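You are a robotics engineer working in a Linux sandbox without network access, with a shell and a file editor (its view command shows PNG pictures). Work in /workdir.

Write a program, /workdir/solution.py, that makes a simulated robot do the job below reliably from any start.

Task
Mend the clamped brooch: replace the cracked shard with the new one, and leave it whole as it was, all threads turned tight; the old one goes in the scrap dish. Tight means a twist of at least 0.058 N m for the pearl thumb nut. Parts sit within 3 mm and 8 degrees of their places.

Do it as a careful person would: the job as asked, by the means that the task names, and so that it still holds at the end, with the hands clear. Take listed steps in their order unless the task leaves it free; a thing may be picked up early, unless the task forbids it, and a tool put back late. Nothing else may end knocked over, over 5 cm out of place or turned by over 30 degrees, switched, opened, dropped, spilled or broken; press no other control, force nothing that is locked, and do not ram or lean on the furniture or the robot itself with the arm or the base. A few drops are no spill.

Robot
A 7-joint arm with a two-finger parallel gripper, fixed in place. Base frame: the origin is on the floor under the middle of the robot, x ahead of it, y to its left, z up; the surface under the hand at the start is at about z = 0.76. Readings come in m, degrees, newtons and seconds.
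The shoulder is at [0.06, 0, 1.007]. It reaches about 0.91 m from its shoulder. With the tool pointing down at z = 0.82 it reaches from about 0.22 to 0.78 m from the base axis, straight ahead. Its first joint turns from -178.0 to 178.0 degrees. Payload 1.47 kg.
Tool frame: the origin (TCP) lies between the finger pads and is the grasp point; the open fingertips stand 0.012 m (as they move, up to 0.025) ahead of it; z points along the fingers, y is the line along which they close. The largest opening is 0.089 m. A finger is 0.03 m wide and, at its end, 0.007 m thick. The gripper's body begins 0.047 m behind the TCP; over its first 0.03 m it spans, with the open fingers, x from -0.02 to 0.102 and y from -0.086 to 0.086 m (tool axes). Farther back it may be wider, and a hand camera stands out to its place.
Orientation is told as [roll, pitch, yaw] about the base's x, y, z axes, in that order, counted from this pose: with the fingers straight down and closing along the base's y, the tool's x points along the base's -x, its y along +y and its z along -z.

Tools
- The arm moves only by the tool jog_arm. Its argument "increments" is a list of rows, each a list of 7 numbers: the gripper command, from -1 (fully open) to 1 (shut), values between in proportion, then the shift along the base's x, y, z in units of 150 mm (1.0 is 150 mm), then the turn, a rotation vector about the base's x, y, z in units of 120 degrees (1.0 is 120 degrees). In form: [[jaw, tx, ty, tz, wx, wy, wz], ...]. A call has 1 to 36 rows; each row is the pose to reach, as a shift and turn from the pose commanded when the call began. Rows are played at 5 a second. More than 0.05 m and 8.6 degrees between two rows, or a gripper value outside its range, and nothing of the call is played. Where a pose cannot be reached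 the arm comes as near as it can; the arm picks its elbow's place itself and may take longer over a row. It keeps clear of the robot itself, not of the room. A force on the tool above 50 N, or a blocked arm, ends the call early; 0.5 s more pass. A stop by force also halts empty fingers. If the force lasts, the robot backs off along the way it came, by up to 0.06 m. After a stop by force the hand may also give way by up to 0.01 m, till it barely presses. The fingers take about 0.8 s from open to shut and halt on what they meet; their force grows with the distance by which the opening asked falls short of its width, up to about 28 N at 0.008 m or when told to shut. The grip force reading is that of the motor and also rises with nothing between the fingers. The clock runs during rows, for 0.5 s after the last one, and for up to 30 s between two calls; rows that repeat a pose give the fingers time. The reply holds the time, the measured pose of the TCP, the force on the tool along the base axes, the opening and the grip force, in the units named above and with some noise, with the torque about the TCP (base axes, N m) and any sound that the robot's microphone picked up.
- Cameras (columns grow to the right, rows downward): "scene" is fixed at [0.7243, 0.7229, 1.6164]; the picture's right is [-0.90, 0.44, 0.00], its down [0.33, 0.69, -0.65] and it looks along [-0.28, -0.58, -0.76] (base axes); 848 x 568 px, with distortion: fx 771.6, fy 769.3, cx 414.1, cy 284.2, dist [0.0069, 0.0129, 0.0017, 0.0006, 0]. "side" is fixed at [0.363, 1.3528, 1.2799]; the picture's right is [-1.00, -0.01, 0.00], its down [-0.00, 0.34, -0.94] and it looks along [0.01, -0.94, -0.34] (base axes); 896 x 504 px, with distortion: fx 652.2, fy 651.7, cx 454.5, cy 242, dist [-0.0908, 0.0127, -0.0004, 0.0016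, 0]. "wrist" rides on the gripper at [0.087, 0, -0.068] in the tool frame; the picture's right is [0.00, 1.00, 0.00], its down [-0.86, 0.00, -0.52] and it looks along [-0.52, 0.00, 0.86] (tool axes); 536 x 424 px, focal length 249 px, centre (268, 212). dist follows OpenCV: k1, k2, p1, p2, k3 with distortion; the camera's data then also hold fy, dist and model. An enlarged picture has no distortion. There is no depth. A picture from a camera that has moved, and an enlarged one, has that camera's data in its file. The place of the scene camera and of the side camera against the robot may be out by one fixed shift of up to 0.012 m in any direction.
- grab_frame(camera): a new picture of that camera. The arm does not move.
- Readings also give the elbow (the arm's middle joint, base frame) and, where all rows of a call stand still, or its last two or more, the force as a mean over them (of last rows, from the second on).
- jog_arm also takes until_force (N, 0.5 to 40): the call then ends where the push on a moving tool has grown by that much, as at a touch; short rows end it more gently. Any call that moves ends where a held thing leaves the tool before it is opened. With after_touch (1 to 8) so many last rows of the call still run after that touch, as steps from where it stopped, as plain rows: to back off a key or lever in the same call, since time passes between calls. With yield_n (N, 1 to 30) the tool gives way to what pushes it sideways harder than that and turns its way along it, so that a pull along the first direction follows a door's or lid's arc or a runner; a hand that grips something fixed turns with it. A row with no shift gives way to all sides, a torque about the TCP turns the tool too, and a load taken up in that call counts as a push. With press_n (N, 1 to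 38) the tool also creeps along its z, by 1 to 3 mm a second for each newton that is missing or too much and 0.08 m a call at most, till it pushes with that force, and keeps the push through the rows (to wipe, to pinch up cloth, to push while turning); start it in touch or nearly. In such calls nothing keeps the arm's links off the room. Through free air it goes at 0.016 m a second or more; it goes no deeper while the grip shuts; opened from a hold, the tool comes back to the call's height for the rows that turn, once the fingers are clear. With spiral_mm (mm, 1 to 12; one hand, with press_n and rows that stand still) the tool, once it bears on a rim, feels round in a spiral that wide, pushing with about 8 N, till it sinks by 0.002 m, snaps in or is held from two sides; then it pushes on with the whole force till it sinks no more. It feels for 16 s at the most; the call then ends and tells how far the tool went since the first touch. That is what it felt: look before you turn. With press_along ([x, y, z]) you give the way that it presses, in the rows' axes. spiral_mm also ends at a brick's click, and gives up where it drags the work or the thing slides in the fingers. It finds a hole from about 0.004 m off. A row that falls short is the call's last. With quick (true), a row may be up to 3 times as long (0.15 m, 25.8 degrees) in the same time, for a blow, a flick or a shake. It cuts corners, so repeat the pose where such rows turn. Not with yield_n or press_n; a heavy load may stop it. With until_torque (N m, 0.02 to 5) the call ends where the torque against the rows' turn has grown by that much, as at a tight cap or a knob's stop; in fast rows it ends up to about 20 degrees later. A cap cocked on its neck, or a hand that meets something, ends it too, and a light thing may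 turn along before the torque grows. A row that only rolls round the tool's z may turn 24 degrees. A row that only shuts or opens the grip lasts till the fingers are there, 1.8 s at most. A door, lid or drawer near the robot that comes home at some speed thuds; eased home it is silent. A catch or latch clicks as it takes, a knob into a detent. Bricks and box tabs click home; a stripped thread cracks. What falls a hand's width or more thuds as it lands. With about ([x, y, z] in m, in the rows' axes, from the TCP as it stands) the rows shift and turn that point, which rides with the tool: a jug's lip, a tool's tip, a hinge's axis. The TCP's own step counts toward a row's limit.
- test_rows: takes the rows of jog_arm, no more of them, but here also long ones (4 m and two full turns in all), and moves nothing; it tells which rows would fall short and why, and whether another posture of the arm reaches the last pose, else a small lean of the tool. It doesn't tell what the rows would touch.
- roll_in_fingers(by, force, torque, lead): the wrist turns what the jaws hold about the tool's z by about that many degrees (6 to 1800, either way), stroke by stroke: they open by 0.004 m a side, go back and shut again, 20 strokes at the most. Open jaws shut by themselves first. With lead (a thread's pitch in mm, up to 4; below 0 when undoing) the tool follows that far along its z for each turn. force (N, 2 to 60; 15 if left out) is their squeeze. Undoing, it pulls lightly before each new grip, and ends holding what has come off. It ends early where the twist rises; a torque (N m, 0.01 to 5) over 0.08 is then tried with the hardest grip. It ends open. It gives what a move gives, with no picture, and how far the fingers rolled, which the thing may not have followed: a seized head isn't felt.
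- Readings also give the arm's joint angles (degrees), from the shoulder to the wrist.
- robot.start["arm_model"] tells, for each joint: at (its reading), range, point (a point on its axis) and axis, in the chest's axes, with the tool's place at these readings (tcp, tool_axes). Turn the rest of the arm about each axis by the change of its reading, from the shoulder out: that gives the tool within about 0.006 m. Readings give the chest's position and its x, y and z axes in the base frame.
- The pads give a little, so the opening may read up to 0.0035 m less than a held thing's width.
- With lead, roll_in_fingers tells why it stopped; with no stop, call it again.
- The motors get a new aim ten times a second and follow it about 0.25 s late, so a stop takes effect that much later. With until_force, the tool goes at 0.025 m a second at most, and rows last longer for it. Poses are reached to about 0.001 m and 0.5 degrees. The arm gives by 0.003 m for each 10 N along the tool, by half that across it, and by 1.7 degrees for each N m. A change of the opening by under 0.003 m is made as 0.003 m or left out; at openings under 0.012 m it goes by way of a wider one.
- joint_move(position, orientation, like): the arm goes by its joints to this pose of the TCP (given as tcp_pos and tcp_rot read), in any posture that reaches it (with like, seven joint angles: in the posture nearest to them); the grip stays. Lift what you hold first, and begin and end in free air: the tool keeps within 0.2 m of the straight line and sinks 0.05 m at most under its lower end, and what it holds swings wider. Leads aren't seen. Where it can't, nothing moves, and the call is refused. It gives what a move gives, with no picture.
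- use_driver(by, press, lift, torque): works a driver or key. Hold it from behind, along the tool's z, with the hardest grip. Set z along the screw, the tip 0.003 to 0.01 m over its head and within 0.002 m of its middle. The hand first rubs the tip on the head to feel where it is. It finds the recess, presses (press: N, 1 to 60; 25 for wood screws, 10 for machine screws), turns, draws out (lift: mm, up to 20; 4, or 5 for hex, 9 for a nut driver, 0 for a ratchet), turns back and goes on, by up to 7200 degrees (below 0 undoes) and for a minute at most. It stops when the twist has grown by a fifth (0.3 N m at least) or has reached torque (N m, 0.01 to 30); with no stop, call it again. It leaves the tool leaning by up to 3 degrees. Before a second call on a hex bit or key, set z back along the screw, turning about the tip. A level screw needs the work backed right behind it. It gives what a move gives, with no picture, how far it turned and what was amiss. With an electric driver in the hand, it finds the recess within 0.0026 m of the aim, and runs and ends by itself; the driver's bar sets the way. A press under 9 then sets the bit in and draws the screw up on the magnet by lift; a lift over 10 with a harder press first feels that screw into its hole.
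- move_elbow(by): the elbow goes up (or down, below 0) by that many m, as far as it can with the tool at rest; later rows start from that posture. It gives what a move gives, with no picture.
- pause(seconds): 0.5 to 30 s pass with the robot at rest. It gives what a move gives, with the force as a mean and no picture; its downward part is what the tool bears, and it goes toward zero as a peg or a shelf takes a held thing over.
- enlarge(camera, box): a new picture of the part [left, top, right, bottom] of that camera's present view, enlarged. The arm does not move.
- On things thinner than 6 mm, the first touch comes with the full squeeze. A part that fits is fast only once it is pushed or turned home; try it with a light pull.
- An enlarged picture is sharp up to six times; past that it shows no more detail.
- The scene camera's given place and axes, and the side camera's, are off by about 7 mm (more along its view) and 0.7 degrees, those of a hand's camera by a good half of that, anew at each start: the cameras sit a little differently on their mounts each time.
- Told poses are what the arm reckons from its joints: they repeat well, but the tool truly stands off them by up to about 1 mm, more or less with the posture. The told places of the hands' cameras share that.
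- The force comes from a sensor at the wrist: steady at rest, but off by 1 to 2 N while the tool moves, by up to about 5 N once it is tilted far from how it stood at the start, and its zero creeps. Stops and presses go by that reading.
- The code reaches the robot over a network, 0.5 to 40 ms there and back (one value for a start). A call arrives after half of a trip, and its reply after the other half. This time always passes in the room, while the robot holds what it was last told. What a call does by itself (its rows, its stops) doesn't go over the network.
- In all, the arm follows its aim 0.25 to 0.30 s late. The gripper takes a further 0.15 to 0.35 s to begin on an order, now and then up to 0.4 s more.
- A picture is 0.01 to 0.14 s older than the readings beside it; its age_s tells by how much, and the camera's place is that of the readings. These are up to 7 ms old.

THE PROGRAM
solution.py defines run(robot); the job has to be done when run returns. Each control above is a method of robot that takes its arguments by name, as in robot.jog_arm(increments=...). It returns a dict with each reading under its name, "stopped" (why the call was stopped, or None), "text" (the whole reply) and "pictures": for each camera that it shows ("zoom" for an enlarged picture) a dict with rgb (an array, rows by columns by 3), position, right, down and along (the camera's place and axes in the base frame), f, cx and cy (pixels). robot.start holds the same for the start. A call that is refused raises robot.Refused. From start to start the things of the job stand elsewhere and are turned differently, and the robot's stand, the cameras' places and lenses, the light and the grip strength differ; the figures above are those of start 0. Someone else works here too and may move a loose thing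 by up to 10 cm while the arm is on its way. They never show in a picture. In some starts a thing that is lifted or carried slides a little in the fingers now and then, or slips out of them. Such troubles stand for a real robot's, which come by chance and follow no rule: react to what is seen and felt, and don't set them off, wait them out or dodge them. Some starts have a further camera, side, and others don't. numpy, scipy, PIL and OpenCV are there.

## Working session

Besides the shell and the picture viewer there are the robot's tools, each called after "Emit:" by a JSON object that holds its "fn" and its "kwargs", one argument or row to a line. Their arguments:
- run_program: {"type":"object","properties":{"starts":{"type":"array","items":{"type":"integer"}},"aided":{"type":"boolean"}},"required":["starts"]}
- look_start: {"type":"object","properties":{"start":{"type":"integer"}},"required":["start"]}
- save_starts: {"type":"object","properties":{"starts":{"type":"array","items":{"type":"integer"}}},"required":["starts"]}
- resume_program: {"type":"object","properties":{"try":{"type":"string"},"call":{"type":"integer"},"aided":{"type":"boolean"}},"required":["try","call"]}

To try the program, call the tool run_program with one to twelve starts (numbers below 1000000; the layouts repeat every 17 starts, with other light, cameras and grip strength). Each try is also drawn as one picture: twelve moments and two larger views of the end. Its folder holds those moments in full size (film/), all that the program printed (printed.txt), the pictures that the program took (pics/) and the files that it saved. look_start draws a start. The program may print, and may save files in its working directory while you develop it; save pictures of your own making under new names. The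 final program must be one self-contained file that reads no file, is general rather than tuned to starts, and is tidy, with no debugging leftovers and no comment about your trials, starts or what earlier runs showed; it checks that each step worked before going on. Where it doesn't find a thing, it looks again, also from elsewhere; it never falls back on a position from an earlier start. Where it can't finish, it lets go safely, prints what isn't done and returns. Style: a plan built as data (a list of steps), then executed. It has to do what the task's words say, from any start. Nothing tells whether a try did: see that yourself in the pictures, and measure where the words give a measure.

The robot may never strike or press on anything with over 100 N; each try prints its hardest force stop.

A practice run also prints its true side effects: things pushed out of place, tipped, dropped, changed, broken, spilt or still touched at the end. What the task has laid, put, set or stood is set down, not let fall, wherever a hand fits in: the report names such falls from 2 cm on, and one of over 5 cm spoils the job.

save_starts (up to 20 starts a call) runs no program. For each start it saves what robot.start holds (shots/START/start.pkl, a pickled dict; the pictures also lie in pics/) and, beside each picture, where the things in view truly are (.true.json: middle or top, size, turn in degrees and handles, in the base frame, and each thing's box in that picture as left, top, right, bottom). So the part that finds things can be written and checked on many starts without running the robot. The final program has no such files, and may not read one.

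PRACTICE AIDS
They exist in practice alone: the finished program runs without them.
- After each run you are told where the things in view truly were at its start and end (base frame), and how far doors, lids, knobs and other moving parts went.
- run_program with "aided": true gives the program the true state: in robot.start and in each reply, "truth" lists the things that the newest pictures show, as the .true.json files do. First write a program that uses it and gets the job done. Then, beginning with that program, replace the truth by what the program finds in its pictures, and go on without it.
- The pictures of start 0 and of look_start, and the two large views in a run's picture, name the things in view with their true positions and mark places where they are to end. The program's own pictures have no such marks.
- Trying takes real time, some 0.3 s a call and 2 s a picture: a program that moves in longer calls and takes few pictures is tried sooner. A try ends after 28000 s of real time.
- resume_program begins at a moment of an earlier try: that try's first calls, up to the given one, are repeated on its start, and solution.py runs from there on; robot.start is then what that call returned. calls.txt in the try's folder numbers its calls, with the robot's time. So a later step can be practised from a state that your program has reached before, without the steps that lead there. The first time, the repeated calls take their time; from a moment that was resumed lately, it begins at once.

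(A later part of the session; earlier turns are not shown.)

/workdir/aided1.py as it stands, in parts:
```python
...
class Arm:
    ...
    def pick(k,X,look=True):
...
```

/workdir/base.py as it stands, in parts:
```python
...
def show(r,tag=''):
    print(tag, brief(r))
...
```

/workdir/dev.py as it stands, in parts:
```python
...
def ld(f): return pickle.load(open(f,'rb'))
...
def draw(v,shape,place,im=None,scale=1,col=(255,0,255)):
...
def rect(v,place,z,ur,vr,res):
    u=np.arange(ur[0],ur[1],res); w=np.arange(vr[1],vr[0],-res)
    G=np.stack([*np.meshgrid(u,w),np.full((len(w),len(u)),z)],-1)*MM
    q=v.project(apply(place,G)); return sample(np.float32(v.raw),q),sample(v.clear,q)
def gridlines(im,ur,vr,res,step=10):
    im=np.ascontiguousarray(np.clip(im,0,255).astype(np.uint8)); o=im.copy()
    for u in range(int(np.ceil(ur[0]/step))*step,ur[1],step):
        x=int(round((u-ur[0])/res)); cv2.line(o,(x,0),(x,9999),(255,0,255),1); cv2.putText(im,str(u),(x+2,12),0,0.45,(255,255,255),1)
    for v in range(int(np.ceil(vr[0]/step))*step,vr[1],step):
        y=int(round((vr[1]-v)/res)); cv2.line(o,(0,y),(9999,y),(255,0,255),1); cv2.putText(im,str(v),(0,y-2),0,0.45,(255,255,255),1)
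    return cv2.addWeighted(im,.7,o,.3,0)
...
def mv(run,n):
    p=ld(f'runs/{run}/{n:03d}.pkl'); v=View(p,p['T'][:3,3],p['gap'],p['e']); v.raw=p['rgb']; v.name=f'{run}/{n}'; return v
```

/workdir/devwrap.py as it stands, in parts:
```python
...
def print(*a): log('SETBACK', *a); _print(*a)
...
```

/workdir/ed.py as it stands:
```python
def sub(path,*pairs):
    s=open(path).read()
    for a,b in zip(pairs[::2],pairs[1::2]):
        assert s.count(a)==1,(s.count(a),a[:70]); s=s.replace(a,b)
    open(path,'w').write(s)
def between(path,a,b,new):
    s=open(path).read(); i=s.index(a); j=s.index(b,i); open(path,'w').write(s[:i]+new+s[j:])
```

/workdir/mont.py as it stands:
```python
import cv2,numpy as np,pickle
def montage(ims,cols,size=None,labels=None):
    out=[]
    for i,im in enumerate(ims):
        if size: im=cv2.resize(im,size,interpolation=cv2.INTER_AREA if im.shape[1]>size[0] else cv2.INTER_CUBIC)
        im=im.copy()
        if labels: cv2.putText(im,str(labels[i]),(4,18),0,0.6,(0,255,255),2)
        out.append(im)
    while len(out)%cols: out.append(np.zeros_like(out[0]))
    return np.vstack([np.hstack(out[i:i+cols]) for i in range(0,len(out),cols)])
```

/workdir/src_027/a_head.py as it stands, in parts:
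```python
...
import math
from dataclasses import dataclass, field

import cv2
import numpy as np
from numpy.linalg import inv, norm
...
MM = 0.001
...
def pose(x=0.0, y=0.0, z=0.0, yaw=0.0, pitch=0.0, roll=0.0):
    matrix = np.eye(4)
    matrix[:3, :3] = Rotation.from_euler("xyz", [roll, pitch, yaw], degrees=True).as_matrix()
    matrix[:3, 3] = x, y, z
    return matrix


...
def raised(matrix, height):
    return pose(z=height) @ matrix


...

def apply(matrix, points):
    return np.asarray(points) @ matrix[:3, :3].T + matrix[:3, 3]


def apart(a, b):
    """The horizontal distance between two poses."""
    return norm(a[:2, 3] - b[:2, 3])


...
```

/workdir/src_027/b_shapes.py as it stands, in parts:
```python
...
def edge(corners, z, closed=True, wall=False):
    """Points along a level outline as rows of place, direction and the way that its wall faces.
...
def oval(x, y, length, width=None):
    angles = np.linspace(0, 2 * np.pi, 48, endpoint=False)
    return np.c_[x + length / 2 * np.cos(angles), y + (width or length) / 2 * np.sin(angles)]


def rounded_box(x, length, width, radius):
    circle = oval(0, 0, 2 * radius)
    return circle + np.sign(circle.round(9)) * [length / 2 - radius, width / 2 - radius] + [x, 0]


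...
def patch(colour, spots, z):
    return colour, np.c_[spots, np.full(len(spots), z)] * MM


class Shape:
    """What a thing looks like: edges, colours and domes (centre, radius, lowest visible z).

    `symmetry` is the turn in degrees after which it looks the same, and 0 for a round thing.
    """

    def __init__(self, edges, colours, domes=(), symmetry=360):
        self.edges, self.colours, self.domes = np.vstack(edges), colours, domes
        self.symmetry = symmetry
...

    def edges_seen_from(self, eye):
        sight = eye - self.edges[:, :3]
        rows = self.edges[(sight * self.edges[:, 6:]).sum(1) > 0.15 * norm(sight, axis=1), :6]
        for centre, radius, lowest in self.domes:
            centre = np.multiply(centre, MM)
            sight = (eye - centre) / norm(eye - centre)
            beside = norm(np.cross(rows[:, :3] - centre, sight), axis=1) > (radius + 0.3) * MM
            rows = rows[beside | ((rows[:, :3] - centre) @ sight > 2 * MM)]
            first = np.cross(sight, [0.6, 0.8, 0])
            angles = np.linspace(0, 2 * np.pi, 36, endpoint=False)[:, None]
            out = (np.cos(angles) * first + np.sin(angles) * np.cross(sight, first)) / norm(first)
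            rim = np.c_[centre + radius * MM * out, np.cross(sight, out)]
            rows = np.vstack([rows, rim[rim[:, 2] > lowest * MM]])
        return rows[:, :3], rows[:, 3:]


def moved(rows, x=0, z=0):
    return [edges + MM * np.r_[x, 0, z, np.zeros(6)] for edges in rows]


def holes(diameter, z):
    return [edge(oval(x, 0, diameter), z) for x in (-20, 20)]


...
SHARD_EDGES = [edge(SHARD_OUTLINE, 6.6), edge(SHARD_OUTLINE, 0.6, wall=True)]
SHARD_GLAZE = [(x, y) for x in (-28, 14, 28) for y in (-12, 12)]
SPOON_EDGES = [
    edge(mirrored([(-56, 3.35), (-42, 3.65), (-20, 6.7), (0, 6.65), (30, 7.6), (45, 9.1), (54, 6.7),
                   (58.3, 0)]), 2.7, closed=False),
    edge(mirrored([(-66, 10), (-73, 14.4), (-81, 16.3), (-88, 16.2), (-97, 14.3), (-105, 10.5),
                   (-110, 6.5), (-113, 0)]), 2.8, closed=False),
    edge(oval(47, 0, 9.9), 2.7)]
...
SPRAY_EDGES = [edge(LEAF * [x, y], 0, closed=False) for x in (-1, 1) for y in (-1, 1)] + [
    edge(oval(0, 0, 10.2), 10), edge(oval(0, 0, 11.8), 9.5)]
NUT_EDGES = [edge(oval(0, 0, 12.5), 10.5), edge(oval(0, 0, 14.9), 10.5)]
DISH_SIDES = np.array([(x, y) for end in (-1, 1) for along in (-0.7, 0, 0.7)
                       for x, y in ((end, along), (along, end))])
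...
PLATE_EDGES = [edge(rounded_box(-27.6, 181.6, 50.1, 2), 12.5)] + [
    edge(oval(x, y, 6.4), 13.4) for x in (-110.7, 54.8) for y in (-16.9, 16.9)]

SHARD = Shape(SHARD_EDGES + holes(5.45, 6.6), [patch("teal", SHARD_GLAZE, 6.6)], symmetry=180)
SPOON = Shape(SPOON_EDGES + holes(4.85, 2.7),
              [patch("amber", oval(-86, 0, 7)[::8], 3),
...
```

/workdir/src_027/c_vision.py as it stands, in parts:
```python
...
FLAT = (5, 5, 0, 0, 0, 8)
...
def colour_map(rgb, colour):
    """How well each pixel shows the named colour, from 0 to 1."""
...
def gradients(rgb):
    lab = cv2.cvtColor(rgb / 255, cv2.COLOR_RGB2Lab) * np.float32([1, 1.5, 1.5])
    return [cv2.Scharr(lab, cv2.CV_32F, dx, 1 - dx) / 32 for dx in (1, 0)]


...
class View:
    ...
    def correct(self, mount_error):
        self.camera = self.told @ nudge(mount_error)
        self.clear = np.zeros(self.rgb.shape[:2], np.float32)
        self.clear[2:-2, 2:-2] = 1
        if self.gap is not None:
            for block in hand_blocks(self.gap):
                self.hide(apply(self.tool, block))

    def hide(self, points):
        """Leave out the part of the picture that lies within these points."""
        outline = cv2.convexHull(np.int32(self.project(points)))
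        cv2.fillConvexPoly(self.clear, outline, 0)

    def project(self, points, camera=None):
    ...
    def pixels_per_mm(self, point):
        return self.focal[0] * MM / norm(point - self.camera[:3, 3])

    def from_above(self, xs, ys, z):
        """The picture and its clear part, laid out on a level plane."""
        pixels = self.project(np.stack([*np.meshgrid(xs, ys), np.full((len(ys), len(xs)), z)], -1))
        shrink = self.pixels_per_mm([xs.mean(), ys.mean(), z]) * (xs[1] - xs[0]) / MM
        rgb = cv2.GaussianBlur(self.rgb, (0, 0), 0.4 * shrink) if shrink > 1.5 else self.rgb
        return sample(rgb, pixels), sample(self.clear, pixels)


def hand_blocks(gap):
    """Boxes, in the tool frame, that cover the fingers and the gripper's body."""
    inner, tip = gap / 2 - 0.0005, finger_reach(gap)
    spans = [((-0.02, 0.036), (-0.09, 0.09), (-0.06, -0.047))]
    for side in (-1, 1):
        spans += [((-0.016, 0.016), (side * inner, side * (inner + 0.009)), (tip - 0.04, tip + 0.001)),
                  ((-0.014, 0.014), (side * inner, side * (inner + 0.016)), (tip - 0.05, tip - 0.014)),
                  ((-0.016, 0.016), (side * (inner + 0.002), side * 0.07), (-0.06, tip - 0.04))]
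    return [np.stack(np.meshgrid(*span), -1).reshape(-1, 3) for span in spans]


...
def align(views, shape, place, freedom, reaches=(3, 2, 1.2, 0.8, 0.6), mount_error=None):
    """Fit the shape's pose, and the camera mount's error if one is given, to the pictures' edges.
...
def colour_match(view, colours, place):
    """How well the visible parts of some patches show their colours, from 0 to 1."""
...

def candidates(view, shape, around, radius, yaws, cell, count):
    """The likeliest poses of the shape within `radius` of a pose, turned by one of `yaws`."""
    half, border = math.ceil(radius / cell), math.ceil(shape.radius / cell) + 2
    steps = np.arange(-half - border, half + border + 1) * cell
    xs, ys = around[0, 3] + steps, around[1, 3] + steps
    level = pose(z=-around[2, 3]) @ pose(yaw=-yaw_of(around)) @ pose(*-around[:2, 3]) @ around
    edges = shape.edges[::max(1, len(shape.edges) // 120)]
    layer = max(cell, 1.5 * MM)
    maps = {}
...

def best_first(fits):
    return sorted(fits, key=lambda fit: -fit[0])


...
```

```bash
cd /workdir && export OMP_NUM_THREADS=1 OPENBLAS_NUM_THREADS=1 && cat > t11.py <<'E'
from dev import *
ims=[];lab=[]
for f in sorted(glob.glob('runs/028*/drop*.pk')):
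    d=ld(f); r=f.split('/')[1]; nm={'outer nut':'pearl thumb nut','inner nut':'pearl thumb nut','spoon':'jewelled spoon'}.get(d['name'],d['name'])
    T=[t for t in d['truth'] if t['name']==nm]
    T.sort(key=lambda t:norm(np.array(t['centre'])[:2]-d['at'][:2,3]))
    v=mv(r,d['first']+1); c=np.array(T[0]['centre']) if T else d['at'][:3,3]
    q=v.project(c); h=int(v.pixels_per_mm(c)*(30 if 'nut' in nm else 60)); P=np.pad(v.raw,((400,400),(400,400),(0,0))); x,y=np.int32(np.clip(q,-100,600))+400
    ims.append(P[y-h:y+h,x-h:x+h,::-1]); lab.append(f"{r[-3:]} {d['name'][:5]} {d['mode'][0]}")
print(T[0])
cv2.imwrite('v/a.png',montage(ims,6,(220,220),lab))
E
python3 t11.py
```

```text
{'name': 'new shard', 'centre': [0.399, 0.498, 0.774], 'size': [0.078, 0.044, 0.007], 'yaw': -77.0, 'tilt': 0, 'foot_top_z': [0.771, 0.778]}
```

View /workdir/v/a.png

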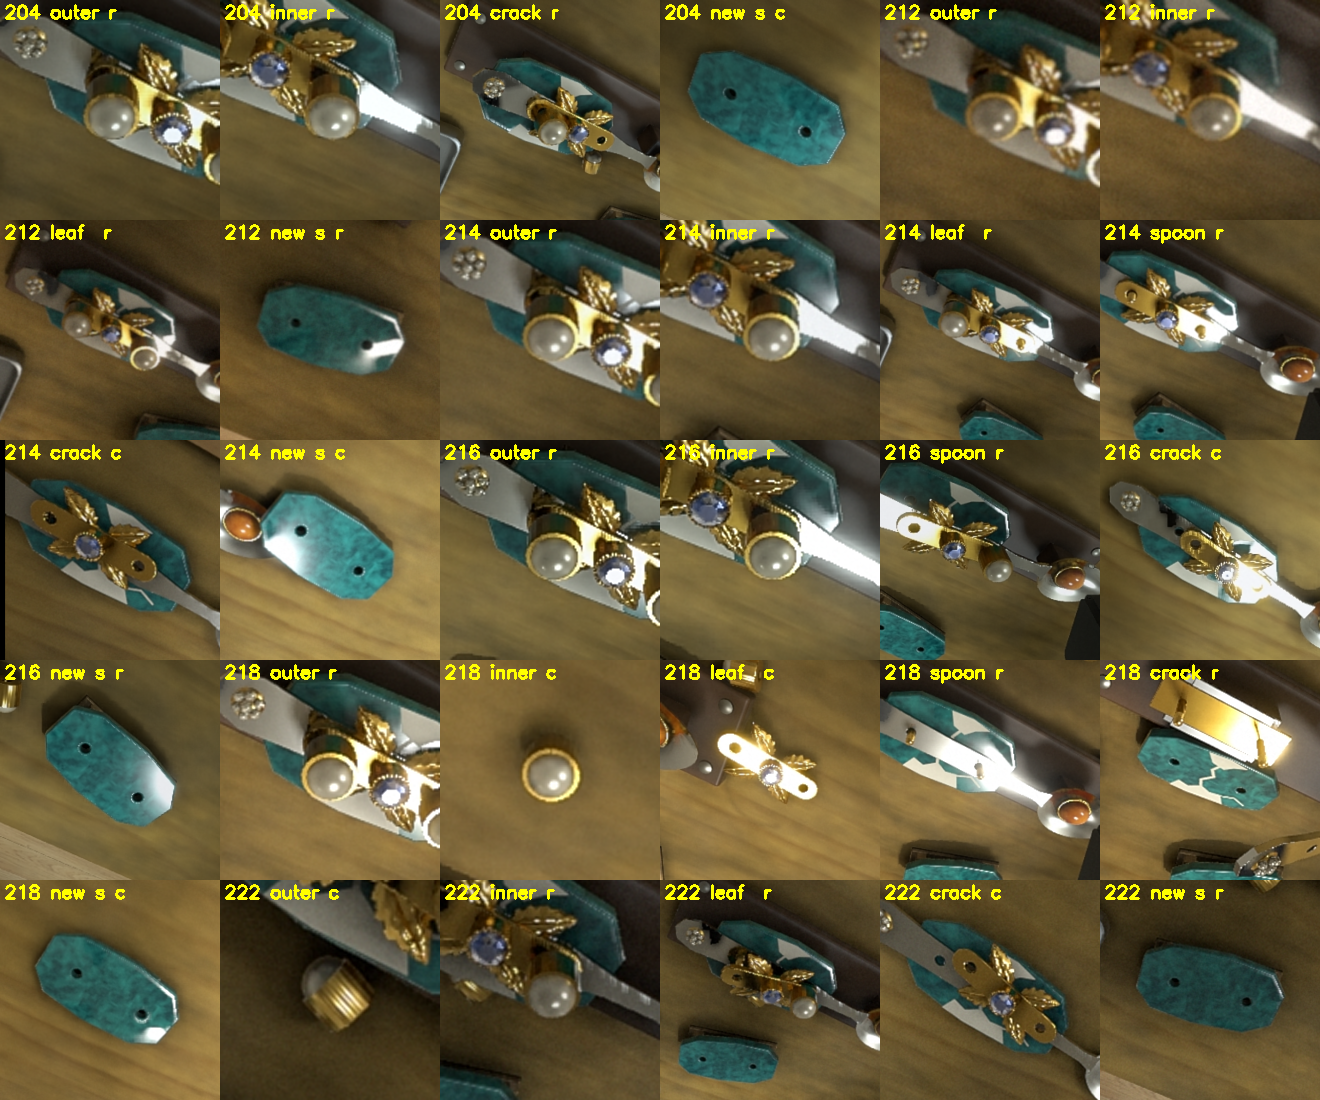

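```bash
cd /workdir && export OMP_NUM_THREADS=1 OPENBLAS_NUM_THREADS=1
python3 - <<'E'
from dev import *
st=ld(sorted(glob.glob('runs/027_start201/state10*'))[-1]); B=st['brooch']
ims=[]
for n,z in ((18,30),(21,30),(17,30),(20,30)):
    v=mv('027_start201',n); im,_=rect(v,B,z,(-125,70),(-35,35),.25); ims.append(gridlines(im[...,::-1],(-125,70),(-35,35),.25)); print(n,apply(inv(B),v.camera[:3,3])*1000)
cv2.imwrite('v/a.png',np.vstack([np.hstack(ims[:2]),np.hstack(ims[2:])]))
E
```

```text
18 [ 96.93  16.4  237.31]
21 [ 95.52 154.82 236.84]
17 [ 61.57  16.73 177.7 ]
20 [ 19.46 -67.71 177.11]
```

View /workdir/v/a.png

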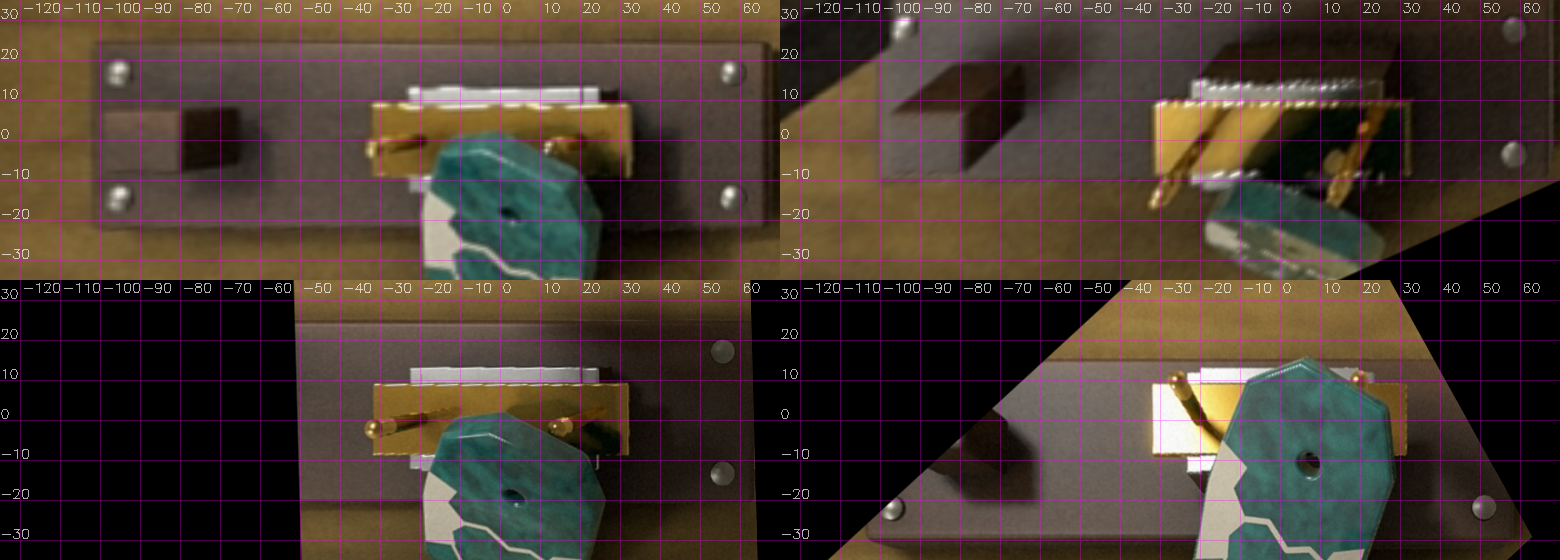

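```bash
cd /workdir && export OMP_NUM_THREADS=1 OPENBLAS_NUM_THREADS=1 && python3 - <<'E'
from dev import *
for r in ('200','201','213'):
  for k in ('06','08','10','12','17'):
    F=sorted(glob.glob(f'runs/027_start{r}/state{k}*'))
    if F:
        st=ld(F[-1]); rd=st['arm']['reading']; print(r,k,[k for k in rd if 'joint' in k],rd.get('joint angles',rd.get('joints')),rd['tcp_rot'],round(math.degrees(math.atan2(*rd['tcp_pos'][1::-1]))))
print(list(rd), list(ld('shots/0/start.pkl')))
E
```

```text
200 06 ['joint angles', "joints allow a turn about the tool's z of"] [30.0, 24.7, 31.6, 105.0, -15.4, 54.6, -40.0] [-0.2, 0.1, -71.7] 53
200 08 ['joint angles', "joints allow a turn about the tool's z of"] [18.2, -2.2, 34.3, 146.8, 1.8, 34.8, -39.1] [0.3, 0.1, -89.9] 46
200 10 ['joint angles', "joints allow a turn about the tool's z of"] [-13.1, -4.5, 27.8, 150.1, 24.9, 33.4, -96.0] [-0.1, 11.7, -90.2] 16
200 12 ['joint angles', "joints allow a turn about the tool's z of"] [11.1, 21.8, 37.5, 105.1, -15.6, 58.4, -35.1] [0.0, -0.2, -89.9] 40
200 17 ['joint angles', "joints allow a turn about the tool's z of"] [16.5, 25.4, 31.7, 105.7, -16.5, 53.2, -74.0] [0.2, -0.1, -50.3] 41
201 06 ['joint angles', "joints allow a turn about the tool's z of"] [45.8, 34.6, 25.5, 88.7, -16.3, 60.5, -24.1] [-0.1, -0.1, -80.5] 61
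201 08 ['joint angles', "joints allow a turn about the tool's z of"] [18.2, 12.7, 23.2, 129.5, -8.0, 39.0, -43.2] [0.1, 0.0, -89.7] 37
201 10 ['joint angles', "joints allow a turn about the tool's z of"] [11.8, -8.4, 25.0, 155.1, 28.2, 28.1, -77.7] [0.2, 11.8, -90.0] 33
213 06 ['joint angles', "joints allow a turn about the tool's z of"] [59.1, 39.7, 3.5, 76.7, -2.6, 63.7, -26.1] [0.1, -0.1, -91.0] 57
213 08 ['joint angles', "joints allow a turn about the tool's z of"] [35.8, 8.0, 6.7, 134.6, -1.8, 37.5, -46.0] [0.2, -0.1, -90.2] 38
213 10 ['joint angles', "joints allow a turn about the tool's z of"] [12.4, 7.5, 14.6, 137.3, 16.8, 31.0, -77.2] [0.1, 11.8, -90.0] 27
213 12 ['joint angles', "joints allow a turn about the tool's z of"] [36.9, 40.4, 15.7, 72.1, -10.8, 69.0, -37.1] [0.0, 0.0, -89.9] 44
213 17 ['joint angles', "joints allow a turn about the tool's z of"] [34.6, 45.2, 20.1, 71.4, -15.8, 65.9, -72.0] [0.1, -0.2, -52.4] 44
['stopped', 'text', 'time', 'tcp_pos', 'tcp_rot', 'force', 'wrist_torque', 'width', 'finger_force', 'joint angles', 'elbow', "joints allow a turn about the tool's z of", 'chest position', 'chest axes'] ['stopped', 'text', 'time', 'tcp_pos', 'tcp_rot', 'force', 'wrist_torque', 'width', 'finger_force', 'joint angles', 'elbow', 'chest position', 'chest axes', 'pictures', 'arm_model']
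```

```bash
cd /workdir && export OMP_NUM_THREADS=1 OPENBLAS_NUM_THREADS=1 && python3 - <<'E'
from dev import *
st=ld(sorted(glob.glob('runs/027_start200/state12*'))[-1]); rd=st['arm']['reading']; print(rd["joints allow a turn about the tool's z of"]); print(rd['text'])
E
python3 - <<'E'
from ed import *
p='/workdir/src/b_shapes.py'
between(p,'class Shape:','    def edges_seen_from','''def block(left, right, half_width, top):
    """The corners of a box that stands on the x axis."""
    return MM * np.array(list(product((left, right), (-half_width, half_width), (0, top))))


@dataclass(eq=False)
class Shape:
    """What a thing looks like: edges, colours and domes (centre, radius, lowest visible z).

    `blocks` are boxes that contain it, `tilts` the pitches and rolls in which it may come to rest,
    and `symmetry` is the turn after which it looks the same, 0 for a round thing.
    """
    outlines: list
    colours: list
    blocks: list
    domes: tuple = ()
    tilts: tuple = ((0, 0),)
    symmetry: int = 360

    def __post_init__(self):
        self.edges = np.vstack(self.outlines)
        points = np.vstack([self.edges[:, :3], *dict(self.colours).values()])
        self.radius = norm(points[:, :2], axis=1).max()
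        self.ends = self.edges[:, 0].min(), self.edges[:, 0].max()
        self.half_width = abs(self.edges[:, 1]).max()
        self.middle = np.array([np.mean(self.ends), 0, 5 * MM])

    def spine(self, place):
        """Points along the middle of the shape, from end to end, as seen from above."""
        return apply(place, np.c_[np.linspace(*self.ends, 12), np.zeros((12, 2))])[:, :2]

    def headroom(self, place, points):
        """How far the points keep above the shape's blocks."""
        local = apply(inv(place), points)
        heights = [local[(abs(local - box.mean(0)) < np.ptp(box, axis=0) / 2 + 2 * MM)[:, :2].all(1), 2]
                   - box[:, 2].max() for box in self.blocks]
        return np.concatenate(heights).min(initial=1)

''')
s=open(p).read()
s=s[:s.index('SHARD = Shape(')]+'''NUT_FLANKS = [edge(oval(0, 0, 14.9)[12:37], 10.5, closed=False, wall=True),
              np.array([(0, y * MM, z * MM, 0, 0, 1, -1, 0, 0)
                        for y in (-7.45, 7.45) for z in np.linspace(0.8, 9.7, 10)])]

SHARD = Shape(SHARD_EDGES + holes(5.45, 6.6), [patch("teal", SHARD_GLAZE, 6.6)],
              [block(-39, 39, 22, 6.6)],
              tilts=tuple(product(range(0, 61, 15), range(-60, 61, 20))), symmetry=180)
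SPOON = Shape(SPOON_EDGES + holes(4.85, 2.7),
              [patch("amber", oval(-86, 0, 7)[::8], 3),
               patch("grey", [(x, 0) for x in (-50, -35, -8, 8, 32)], 2.7)],
              [block(-66, 58, 9, 3), block(-113, -66, 16, 8)],
              tilts=tuple(product(range(-24, 25, 6), (-35, 0, 35))))
SPRAY = Shape(SPRAY_EDGES + [edge(rounded_box(0, 56.9, 13.1, 6.55), 2.2)] + holes(4.85, 2.2),
              [patch("blue", oval(0, 0, 5)[::8], 11.5)],
              [block(-28.5, 28.5, 15.5, 2.2), block(-6, 6, 6, 12.5)],
              tilts=tuple(product(range(0, 61, 15), range(-50, 51, 25))), symmetry=180)
NUT = Shape(NUT_EDGES + NUT_FLANKS + [edge(oval(0, 0, 15), 0, wall=True)],
            [patch("grey", oval(0, 0, 6)[::8], 14), patch("wood", oval(0, 0, 14)[::6], 8)],
            [block(-7.5, 7.5, 7.5, 16)],
            domes=(((0, 0, 9.3), 6.74, 11),), tilts=((0, 0), (90, 0)), symmetry=0)
DISH = Shape([edge(rounded_box(0, 108.1, 73.2, 9.6), 14.8), edge(rounded_box(0, 60, 16.3, 0.1), 4)],
             [patch("grey", DISH_SIDES * [48, 30], 14.8), patch("wood", DISH_SIDES * [60, 43], 14.8)],
             [block(-54, 54, 37, 15)], symmetry=180)
BROOCH = Shape(PLATE_EDGES + moved(SHARD_EDGES, z=30) + moved(SPOON_EDGES, z=37)
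               + moved(SPRAY_EDGES, z=40) + moved(NUT_EDGES, 20, 43) + moved(NUT_EDGES, -20, 43),
               [patch("teal", [(x, y) for x in (-30, 28) for y in (-12, 12)], 36.6),
                patch("amber", oval(-86, 0, 7)[::8], 40)],
               CLAMP_BLOCKS, domes=tuple(((x, 0, 52.3), 6.74, 54) for x in (-20, 20)))
'''
s=s.replace('''
SHARD = Shape(''','''CLAMP_BLOCKS = [block(-118, 63, 25, 13), block(-97, -79, 8, 33), block(-24, 24, 13, 30),
                block(-32, 32, 9, 30), block(-22, -18, 2, 50), block(18, 22, 2, 50)]

SHARD = Shape(''',1).replace('''for y in (-16.9, 16.9)]

NUT_FLANKS''','''for y in (-16.9, 16.9)]
NUT_FLANKS''')
open(p,'w').write(s)
sub('/workdir/src/a_head.py','from dataclasses import dataclass, field\n','from dataclasses import dataclass, field\nfrom functools import cache\nfrom itertools import product\n',
'''def apply(matrix''','''def tilt_of(matrix):
    return math.degrees(math.acos(np.clip(matrix[2, 2], -1, 1)))


def apply(matrix''')
p='/workdir/src/c_vision.py'
between(p,'def candidates(','def best_first','''class Search:
    """Scores a shape all over a square around a point, by the edges and colours that views show."""

    def __init__(self, views, shape, centre, radius, cell):
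        self.views, self.shape, self.centre, self.cell = views, shape, centre, cell
        self.half, self.border = math.ceil(radius / cell), math.ceil(shape.radius / cell) + 6
        self.layer = max(cell, 1.5 * MM)
        self.layers, self.evidence = cache(self.layers), cache(self.evidence)

    def layers(self, level):
        """Each view at a level: its colours, its clear part, and its edges as doubled directions."""
        steps = np.arange(-self.half - self.border, self.half + self.border + 1) * self.cell
        result = []
        for view in self.views:
            rgb, clear = view.from_above(self.centre[0] + steps, self.centre[1] + steps,
                                         self.centre[2] + level * self.layer)
            clear = cv2.erode(np.float32(clear > 0.99), np.ones((3, 3)))
            gx, gy = gradients(rgb)
            edges = np.dstack([(gx * gx - gy * gy).sum(-1), 2 * (gx * gy).sum(-1)])
            edges *= (clear / (norm(edges, axis=-1) + 3.0 ** 2))[..., None]
            result.append((rgb, clear, cv2.GaussianBlur(edges, (0, 0), 0.7)))
        return result

    def evidence(self, level, kind):
        """The support at a level for a colour, or for an edge in one of twelve directions."""
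        if isinstance(kind, str):
            maps = [colour_map(rgb, kind) * clear for rgb, clear, _ in self.layers(level)]
        else:
            direction = np.float32([math.cos(kind * np.pi / 6), math.sin(kind * np.pi / 6)])
            maps = [edges @ direction for _, _, edges in self.layers(level)]
        return np.mean(maps, axis=0)

    def scores(self, place):
        """The score of the shape at this pose, shifted by each whole number of cells."""
        eye = np.mean([view.camera[:3, 3] for view in self.views], axis=0)
        points, tangents = self.shape.edges_seen_from(apply(inv(place), eye))
        every = max(1, len(points) // 80)
        lines = tangents[::every] @ place[:3, :3].T
        directions = np.round(np.arctan2(lines[:, 0], -lines[:, 1]) * 12 / np.pi) % 12
        terms = [(points[::every], directions.tolist(), 1 / max(len(lines), 30))] + [
            (spots, [colour] * len(spots), 0.5 / len(spots) / len(self.shape.colours))
            for colour, spots in self.shape.colours]
        size = 2 * self.half + 1
        score = np.zeros((size, size), np.float32)
        for spots, kinds, share in terms:
            cells = np.round((apply(place, spots) - self.centre) / [self.cell, self.cell, self.layer])
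            cells[:, :2] = np.clip(cells[:, :2] + self.border, 0, 2 * self.border)
            for (x, y, level), kind in zip(cells.astype(int).tolist(), kinds):
                cv2.scaleAdd(self.evidence(level, kind)[y:y + size, x:x + size], share, score, score)
        return score

    def best(self, starts, count):
        """The best distinct spots for any of these poses above the centre, as scores and poses."""
        best = np.full((2 * self.half + 1,) * 2, -9, np.float32)
        which = np.zeros(best.shape, int)
        for index, start in enumerate(starts):
            score = self.scores(start)
            which[score > best] = index
            best = np.maximum(best, score)
        result = []
        for _ in range(count):
            row, column = np.unravel_index(best.argmax(), best.shape)
            shift = pose((column - self.half) * self.cell, (row - self.half) * self.cell)
            result.append((float(best[row, column]), shift @ starts[which[row, column]]))
            cv2.circle(best, (int(column), int(row)), max(3, round(6 * MM / self.cell)), -9, -1)
        return result


def turned(place, yaws):
    """The pose turned about the vertical through its origin."""
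    origin = pose(*place[:3, 3])
    return [origin @ pose(yaw=yaw) @ inv(origin) @ place for yaw in yaws]


def find(view, shape, around, radius, turn, count=3, freedom=FLAT):
    """Scored fits of the shape within `radius` and `turn` degrees of a pose, the best first."""
    cell = np.clip(min(shape.radius / 25, radius / 40), 1 * MM, 2 * MM)
    turn = min(turn, shape.symmetry / 2)
    yaws = np.linspace(-turn, turn, 1 + 2 * math.ceil(math.radians(turn) * shape.radius / cell / 2))
    freedom = freedom if shape.symmetry else freedom[:5] + (0,)

    def merit(fit):
        return fit[2] + 0.3 * colour_match(view, shape.colours, fit[0])

    found = Search([view], shape, around[:3, 3], radius, cell).best(turned(around, yaws), count)
    fits = [align([view], shape, start, freedom) for start in [around] + [place for _, place in found]]
    best, *rest = sorted(fits, key=merit, reverse=True)
    beside = [align([view], shape, best[0] @ pose(x * MM, y * MM), freedom, (1, 0.8, 0.6, 0.6))
              for x, y in ((-1, 0), (1, 0), (0, -1), (0, 1))]
    return [(score, place) for place, _, score in [max([best, *beside], key=merit), *rest]]


def fit_freely(views, shape, place):
    """Fit all of a shape's pose to views from different sides. The score counts colours too."""
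    freedom = (5, 5, 5, 10, 10, 10 if shape.symmetry else 0)
    place, _, score = align(views, shape, place, freedom, (4, 3, 2, 2, 1.2, 0.8, 0.6))
    colours = np.mean([colour_match(view, shape.colours, place) for view in views])
    return 0.75 * score + 0.25 * colours, place


def find_anyhow(views, shape, centre, radius):
    """Scored fits of a shape that may be tilted or lie on something above a point, the best first."""
    cell = np.clip(shape.radius / 15, 1.5 * MM, 3 * MM)
    yaws = np.arange(0, 360, min(15, math.degrees(2 * cell / shape.radius)))
    search, found = Search(views, shape, centre, radius, cell), []
    for pitch, roll in shape.tilts:
        tilted = pose(*centre, pitch=pitch, roll=roll)
        heights = apply(tilted, shape.edges[:, :3])[:, 2] - centre[2]
        lifts = np.arange(-heights.min(), max(55 * MM - heights.mean(), MM - heights.min()), 2 * cell)
        starts = [start for lift in lifts for start in turned(raised(tilted, lift), yaws)]
        found += search.best(starts, max(2, 12 // len(shape.tilts)))
    return best_first(fit_freely(views, shape, place) for _, place in best_first(found)[:16])


''')
sub(p,'''def hand_blocks(gap):
    """Boxes, in the tool frame, that cover the fingers and the gripper's body."""''','''def hand_blocks(gap):
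    """Points, in the tool frame, that fill boxes around the fingers and the gripper's body."""''',
'''    return [np.stack(np.meshgrid(*span), -1).reshape(-1, 3) for span in spans]''',
'''    return [np.array(list(product(*(np.linspace(*ends, 5) for ends in span)))) for span in spans]''',
'''            for block in hand_blocks(self.gap):
                self.hide(apply(self.tool, block))''','''            for points in hand_blocks(self.gap):
                self.hide(apply(self.tool, points))''')
E
cat > t12.py <<'E'
from dev import *
SH={'outer nut':NUT,'inner nut':NUT,'leaf spray':SPRAY,'spoon':SPOON,'cracked shard':SHARD,'new shard':SHARD}
ims=[];lab=[]
for key in sys.argv[1:]:
    r,nm=key.split(':'); r='028_start'+r
    d=[d for d in map(ld,sorted(glob.glob(f'runs/{r}/drop*.pk'))) if d['name'].startswith(nm)][0]
    tn={'outer nut':'pearl thumb nut','inner nut':'pearl thumb nut','spoon':'jewelled spoon'}.get(d['name'],d['name'])
    T=sorted([t for t in d['truth'] if t['name']==tn],key=lambda t:norm(np.array(t['centre'])[:2]-d['at'][:2,3]))
    V=[mv(r,d['first']+i) for i in (1,2)]; sh=SH[d['name']]
    t=time.time(); R=find_anyhow(V,sh,np.r_[d['at'][:2,3],d['table']],.08)
    print(key,round(time.time()-t),'s',[(t['centre'],t['yaw'],t['tilt']) for t in T],[(round(float(s),2),np.round(apply(p,sh.middle)*1000).tolist(),round(tilt_of(p))) for s,p in R[:1]],[round(float(s),2) for s,p in R[:9]],'other',[round(float(s),2) for s,p in R if apart(p,R[0][1])>.01][:1],flush=True)
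    ims.append(draw(V[0],sh,R[0][1])); lab.append(key)
cv2.imwrite('v/a.png',montage(ims,4,(400,316),lab))
E
python3 t12.py 218:crack 222:outer 218:leaf 214:new 218:spoon 218:inner 212:outer 214:leaf
```

```text
[220.0, -160.0]
time: 421.7
tcp_pos: [0.4496, 0.3794, 0.8998]
tcp_rot: [0.0, -0.2, -89.9]
force: [0.4, -0.4, -0.3]
wrist_torque: [0.05, 0.08, -0.01]
width: 0.0887
finger_force: 0.0
joint angles: [11.1, 21.8, 37.5, 105.1, -15.6, 58.4, -35.1]
elbow: [0.1991, 0.0599, 1.2641]
joints allow a turn about the tool's z of: [220.0, -160.0]
chest position: [-0.0, -0.0001, 1.0072]
chest axes: [[1.0, 0.0, 0.0], [0.0, 1.0, 0.0], [0.0, 0.0, 1.0]]
218:crack 4 s [([0.362, 0.499, 0.771], -88.0, 21)] [(0.76, [361.0, 499.0, 772.0], 20)] [0.76, 0.65, 0.61, 0.61, 0.56, 0.56, 0.56, 0.51, 0.5] other []
222:outer 1 s [([0.463, 0.507, 0.768], -19.0, 90), ([0.5, 0.493, 0.811], -90.0, 0)] [(0.74, [500.0, 493.0, 808.0], 9)] [0.74, 0.7, 0.57, 0.52, 0.49, 0.45, 0.42, 0.39, 0.39] other [0.7]
218:leaf 7 s [([0.398, 0.372, 0.773], -101.0, 14)] [(0.64, [397.0, 372.0, 772.0], 14)] [0.64, 0.64, 0.46, 0.44, 0.4, 0.39, 0.38, 0.37, 0.36] other []
214:new 5 s [([0.419, 0.035, 0.768], -99.0, 7)] [(0.72, [419.0, 35.0, 769.0], 7)] [0.72, 0.66, 0.65, 0.65, 0.51, 0.47, 0.42, 0.4, 0.39] other []
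218:spoon 8 s [([0.4, 0.486, 0.798], -91.0, 0)] [(0.84, [400.0, 486.0, 801.0], 0)] [0.84, 0.84, 0.61, 0.55, 0.53, 0.52, 0.52, 0.52, 0.52] other [0.4]
218:inner 1 s [([0.477, 0.469, 0.768], -38.0, 0), ([0.4, 0.533, 0.815], -6.0, 0)] [(0.69, [475.0, 470.0, 765.0], 17)] [0.69, 0.51, 0.48, 0.47, 0.47, 0.43, 0.41, 0.36, 0.36] other [0.51]
212:outer 1 s [([0.45, 0.433, 0.815], -8.0, 0), ([0.45, 0.393, 0.811], -90.0, 0)] [(0.69, [450.0, 432.0, 812.0], 5)] [0.69, 0.6, 0.5, 0.49, 0.47, 0.47, 0.45, 0.41, 0.41] other [0.6]Traceback (most recent call last):
  File "/workdir/t12.py", line 10, in <module>
    t=time.time(); R=find_anyhow(V,sh,np.r_[d['at'][:2,3],d['table']],.08)
                     ~~~~~~~~~~~^^^^^^^^^^^^^^^^^^^^^^^^^^^^^^^^^^^^^^^^^^
  File "<string>", line 519, in find_anyhow
  File "<string>", line 523, in best_first
  File "<string>", line 519, in <genexpr>
  File "<string>", line 503, in fit_freely
  File "<string>", line 377, in align
  File "<string>", line 336, in edge_matches
  File "<string>", line 260, in sample
cv2.error: OpenCV(4.12.0) /io/opencv/modules/imgproc/src/imgwarp.cpp:1703: error: (-215:Assertion failed) !_map1.empty() in function 'remap'
```

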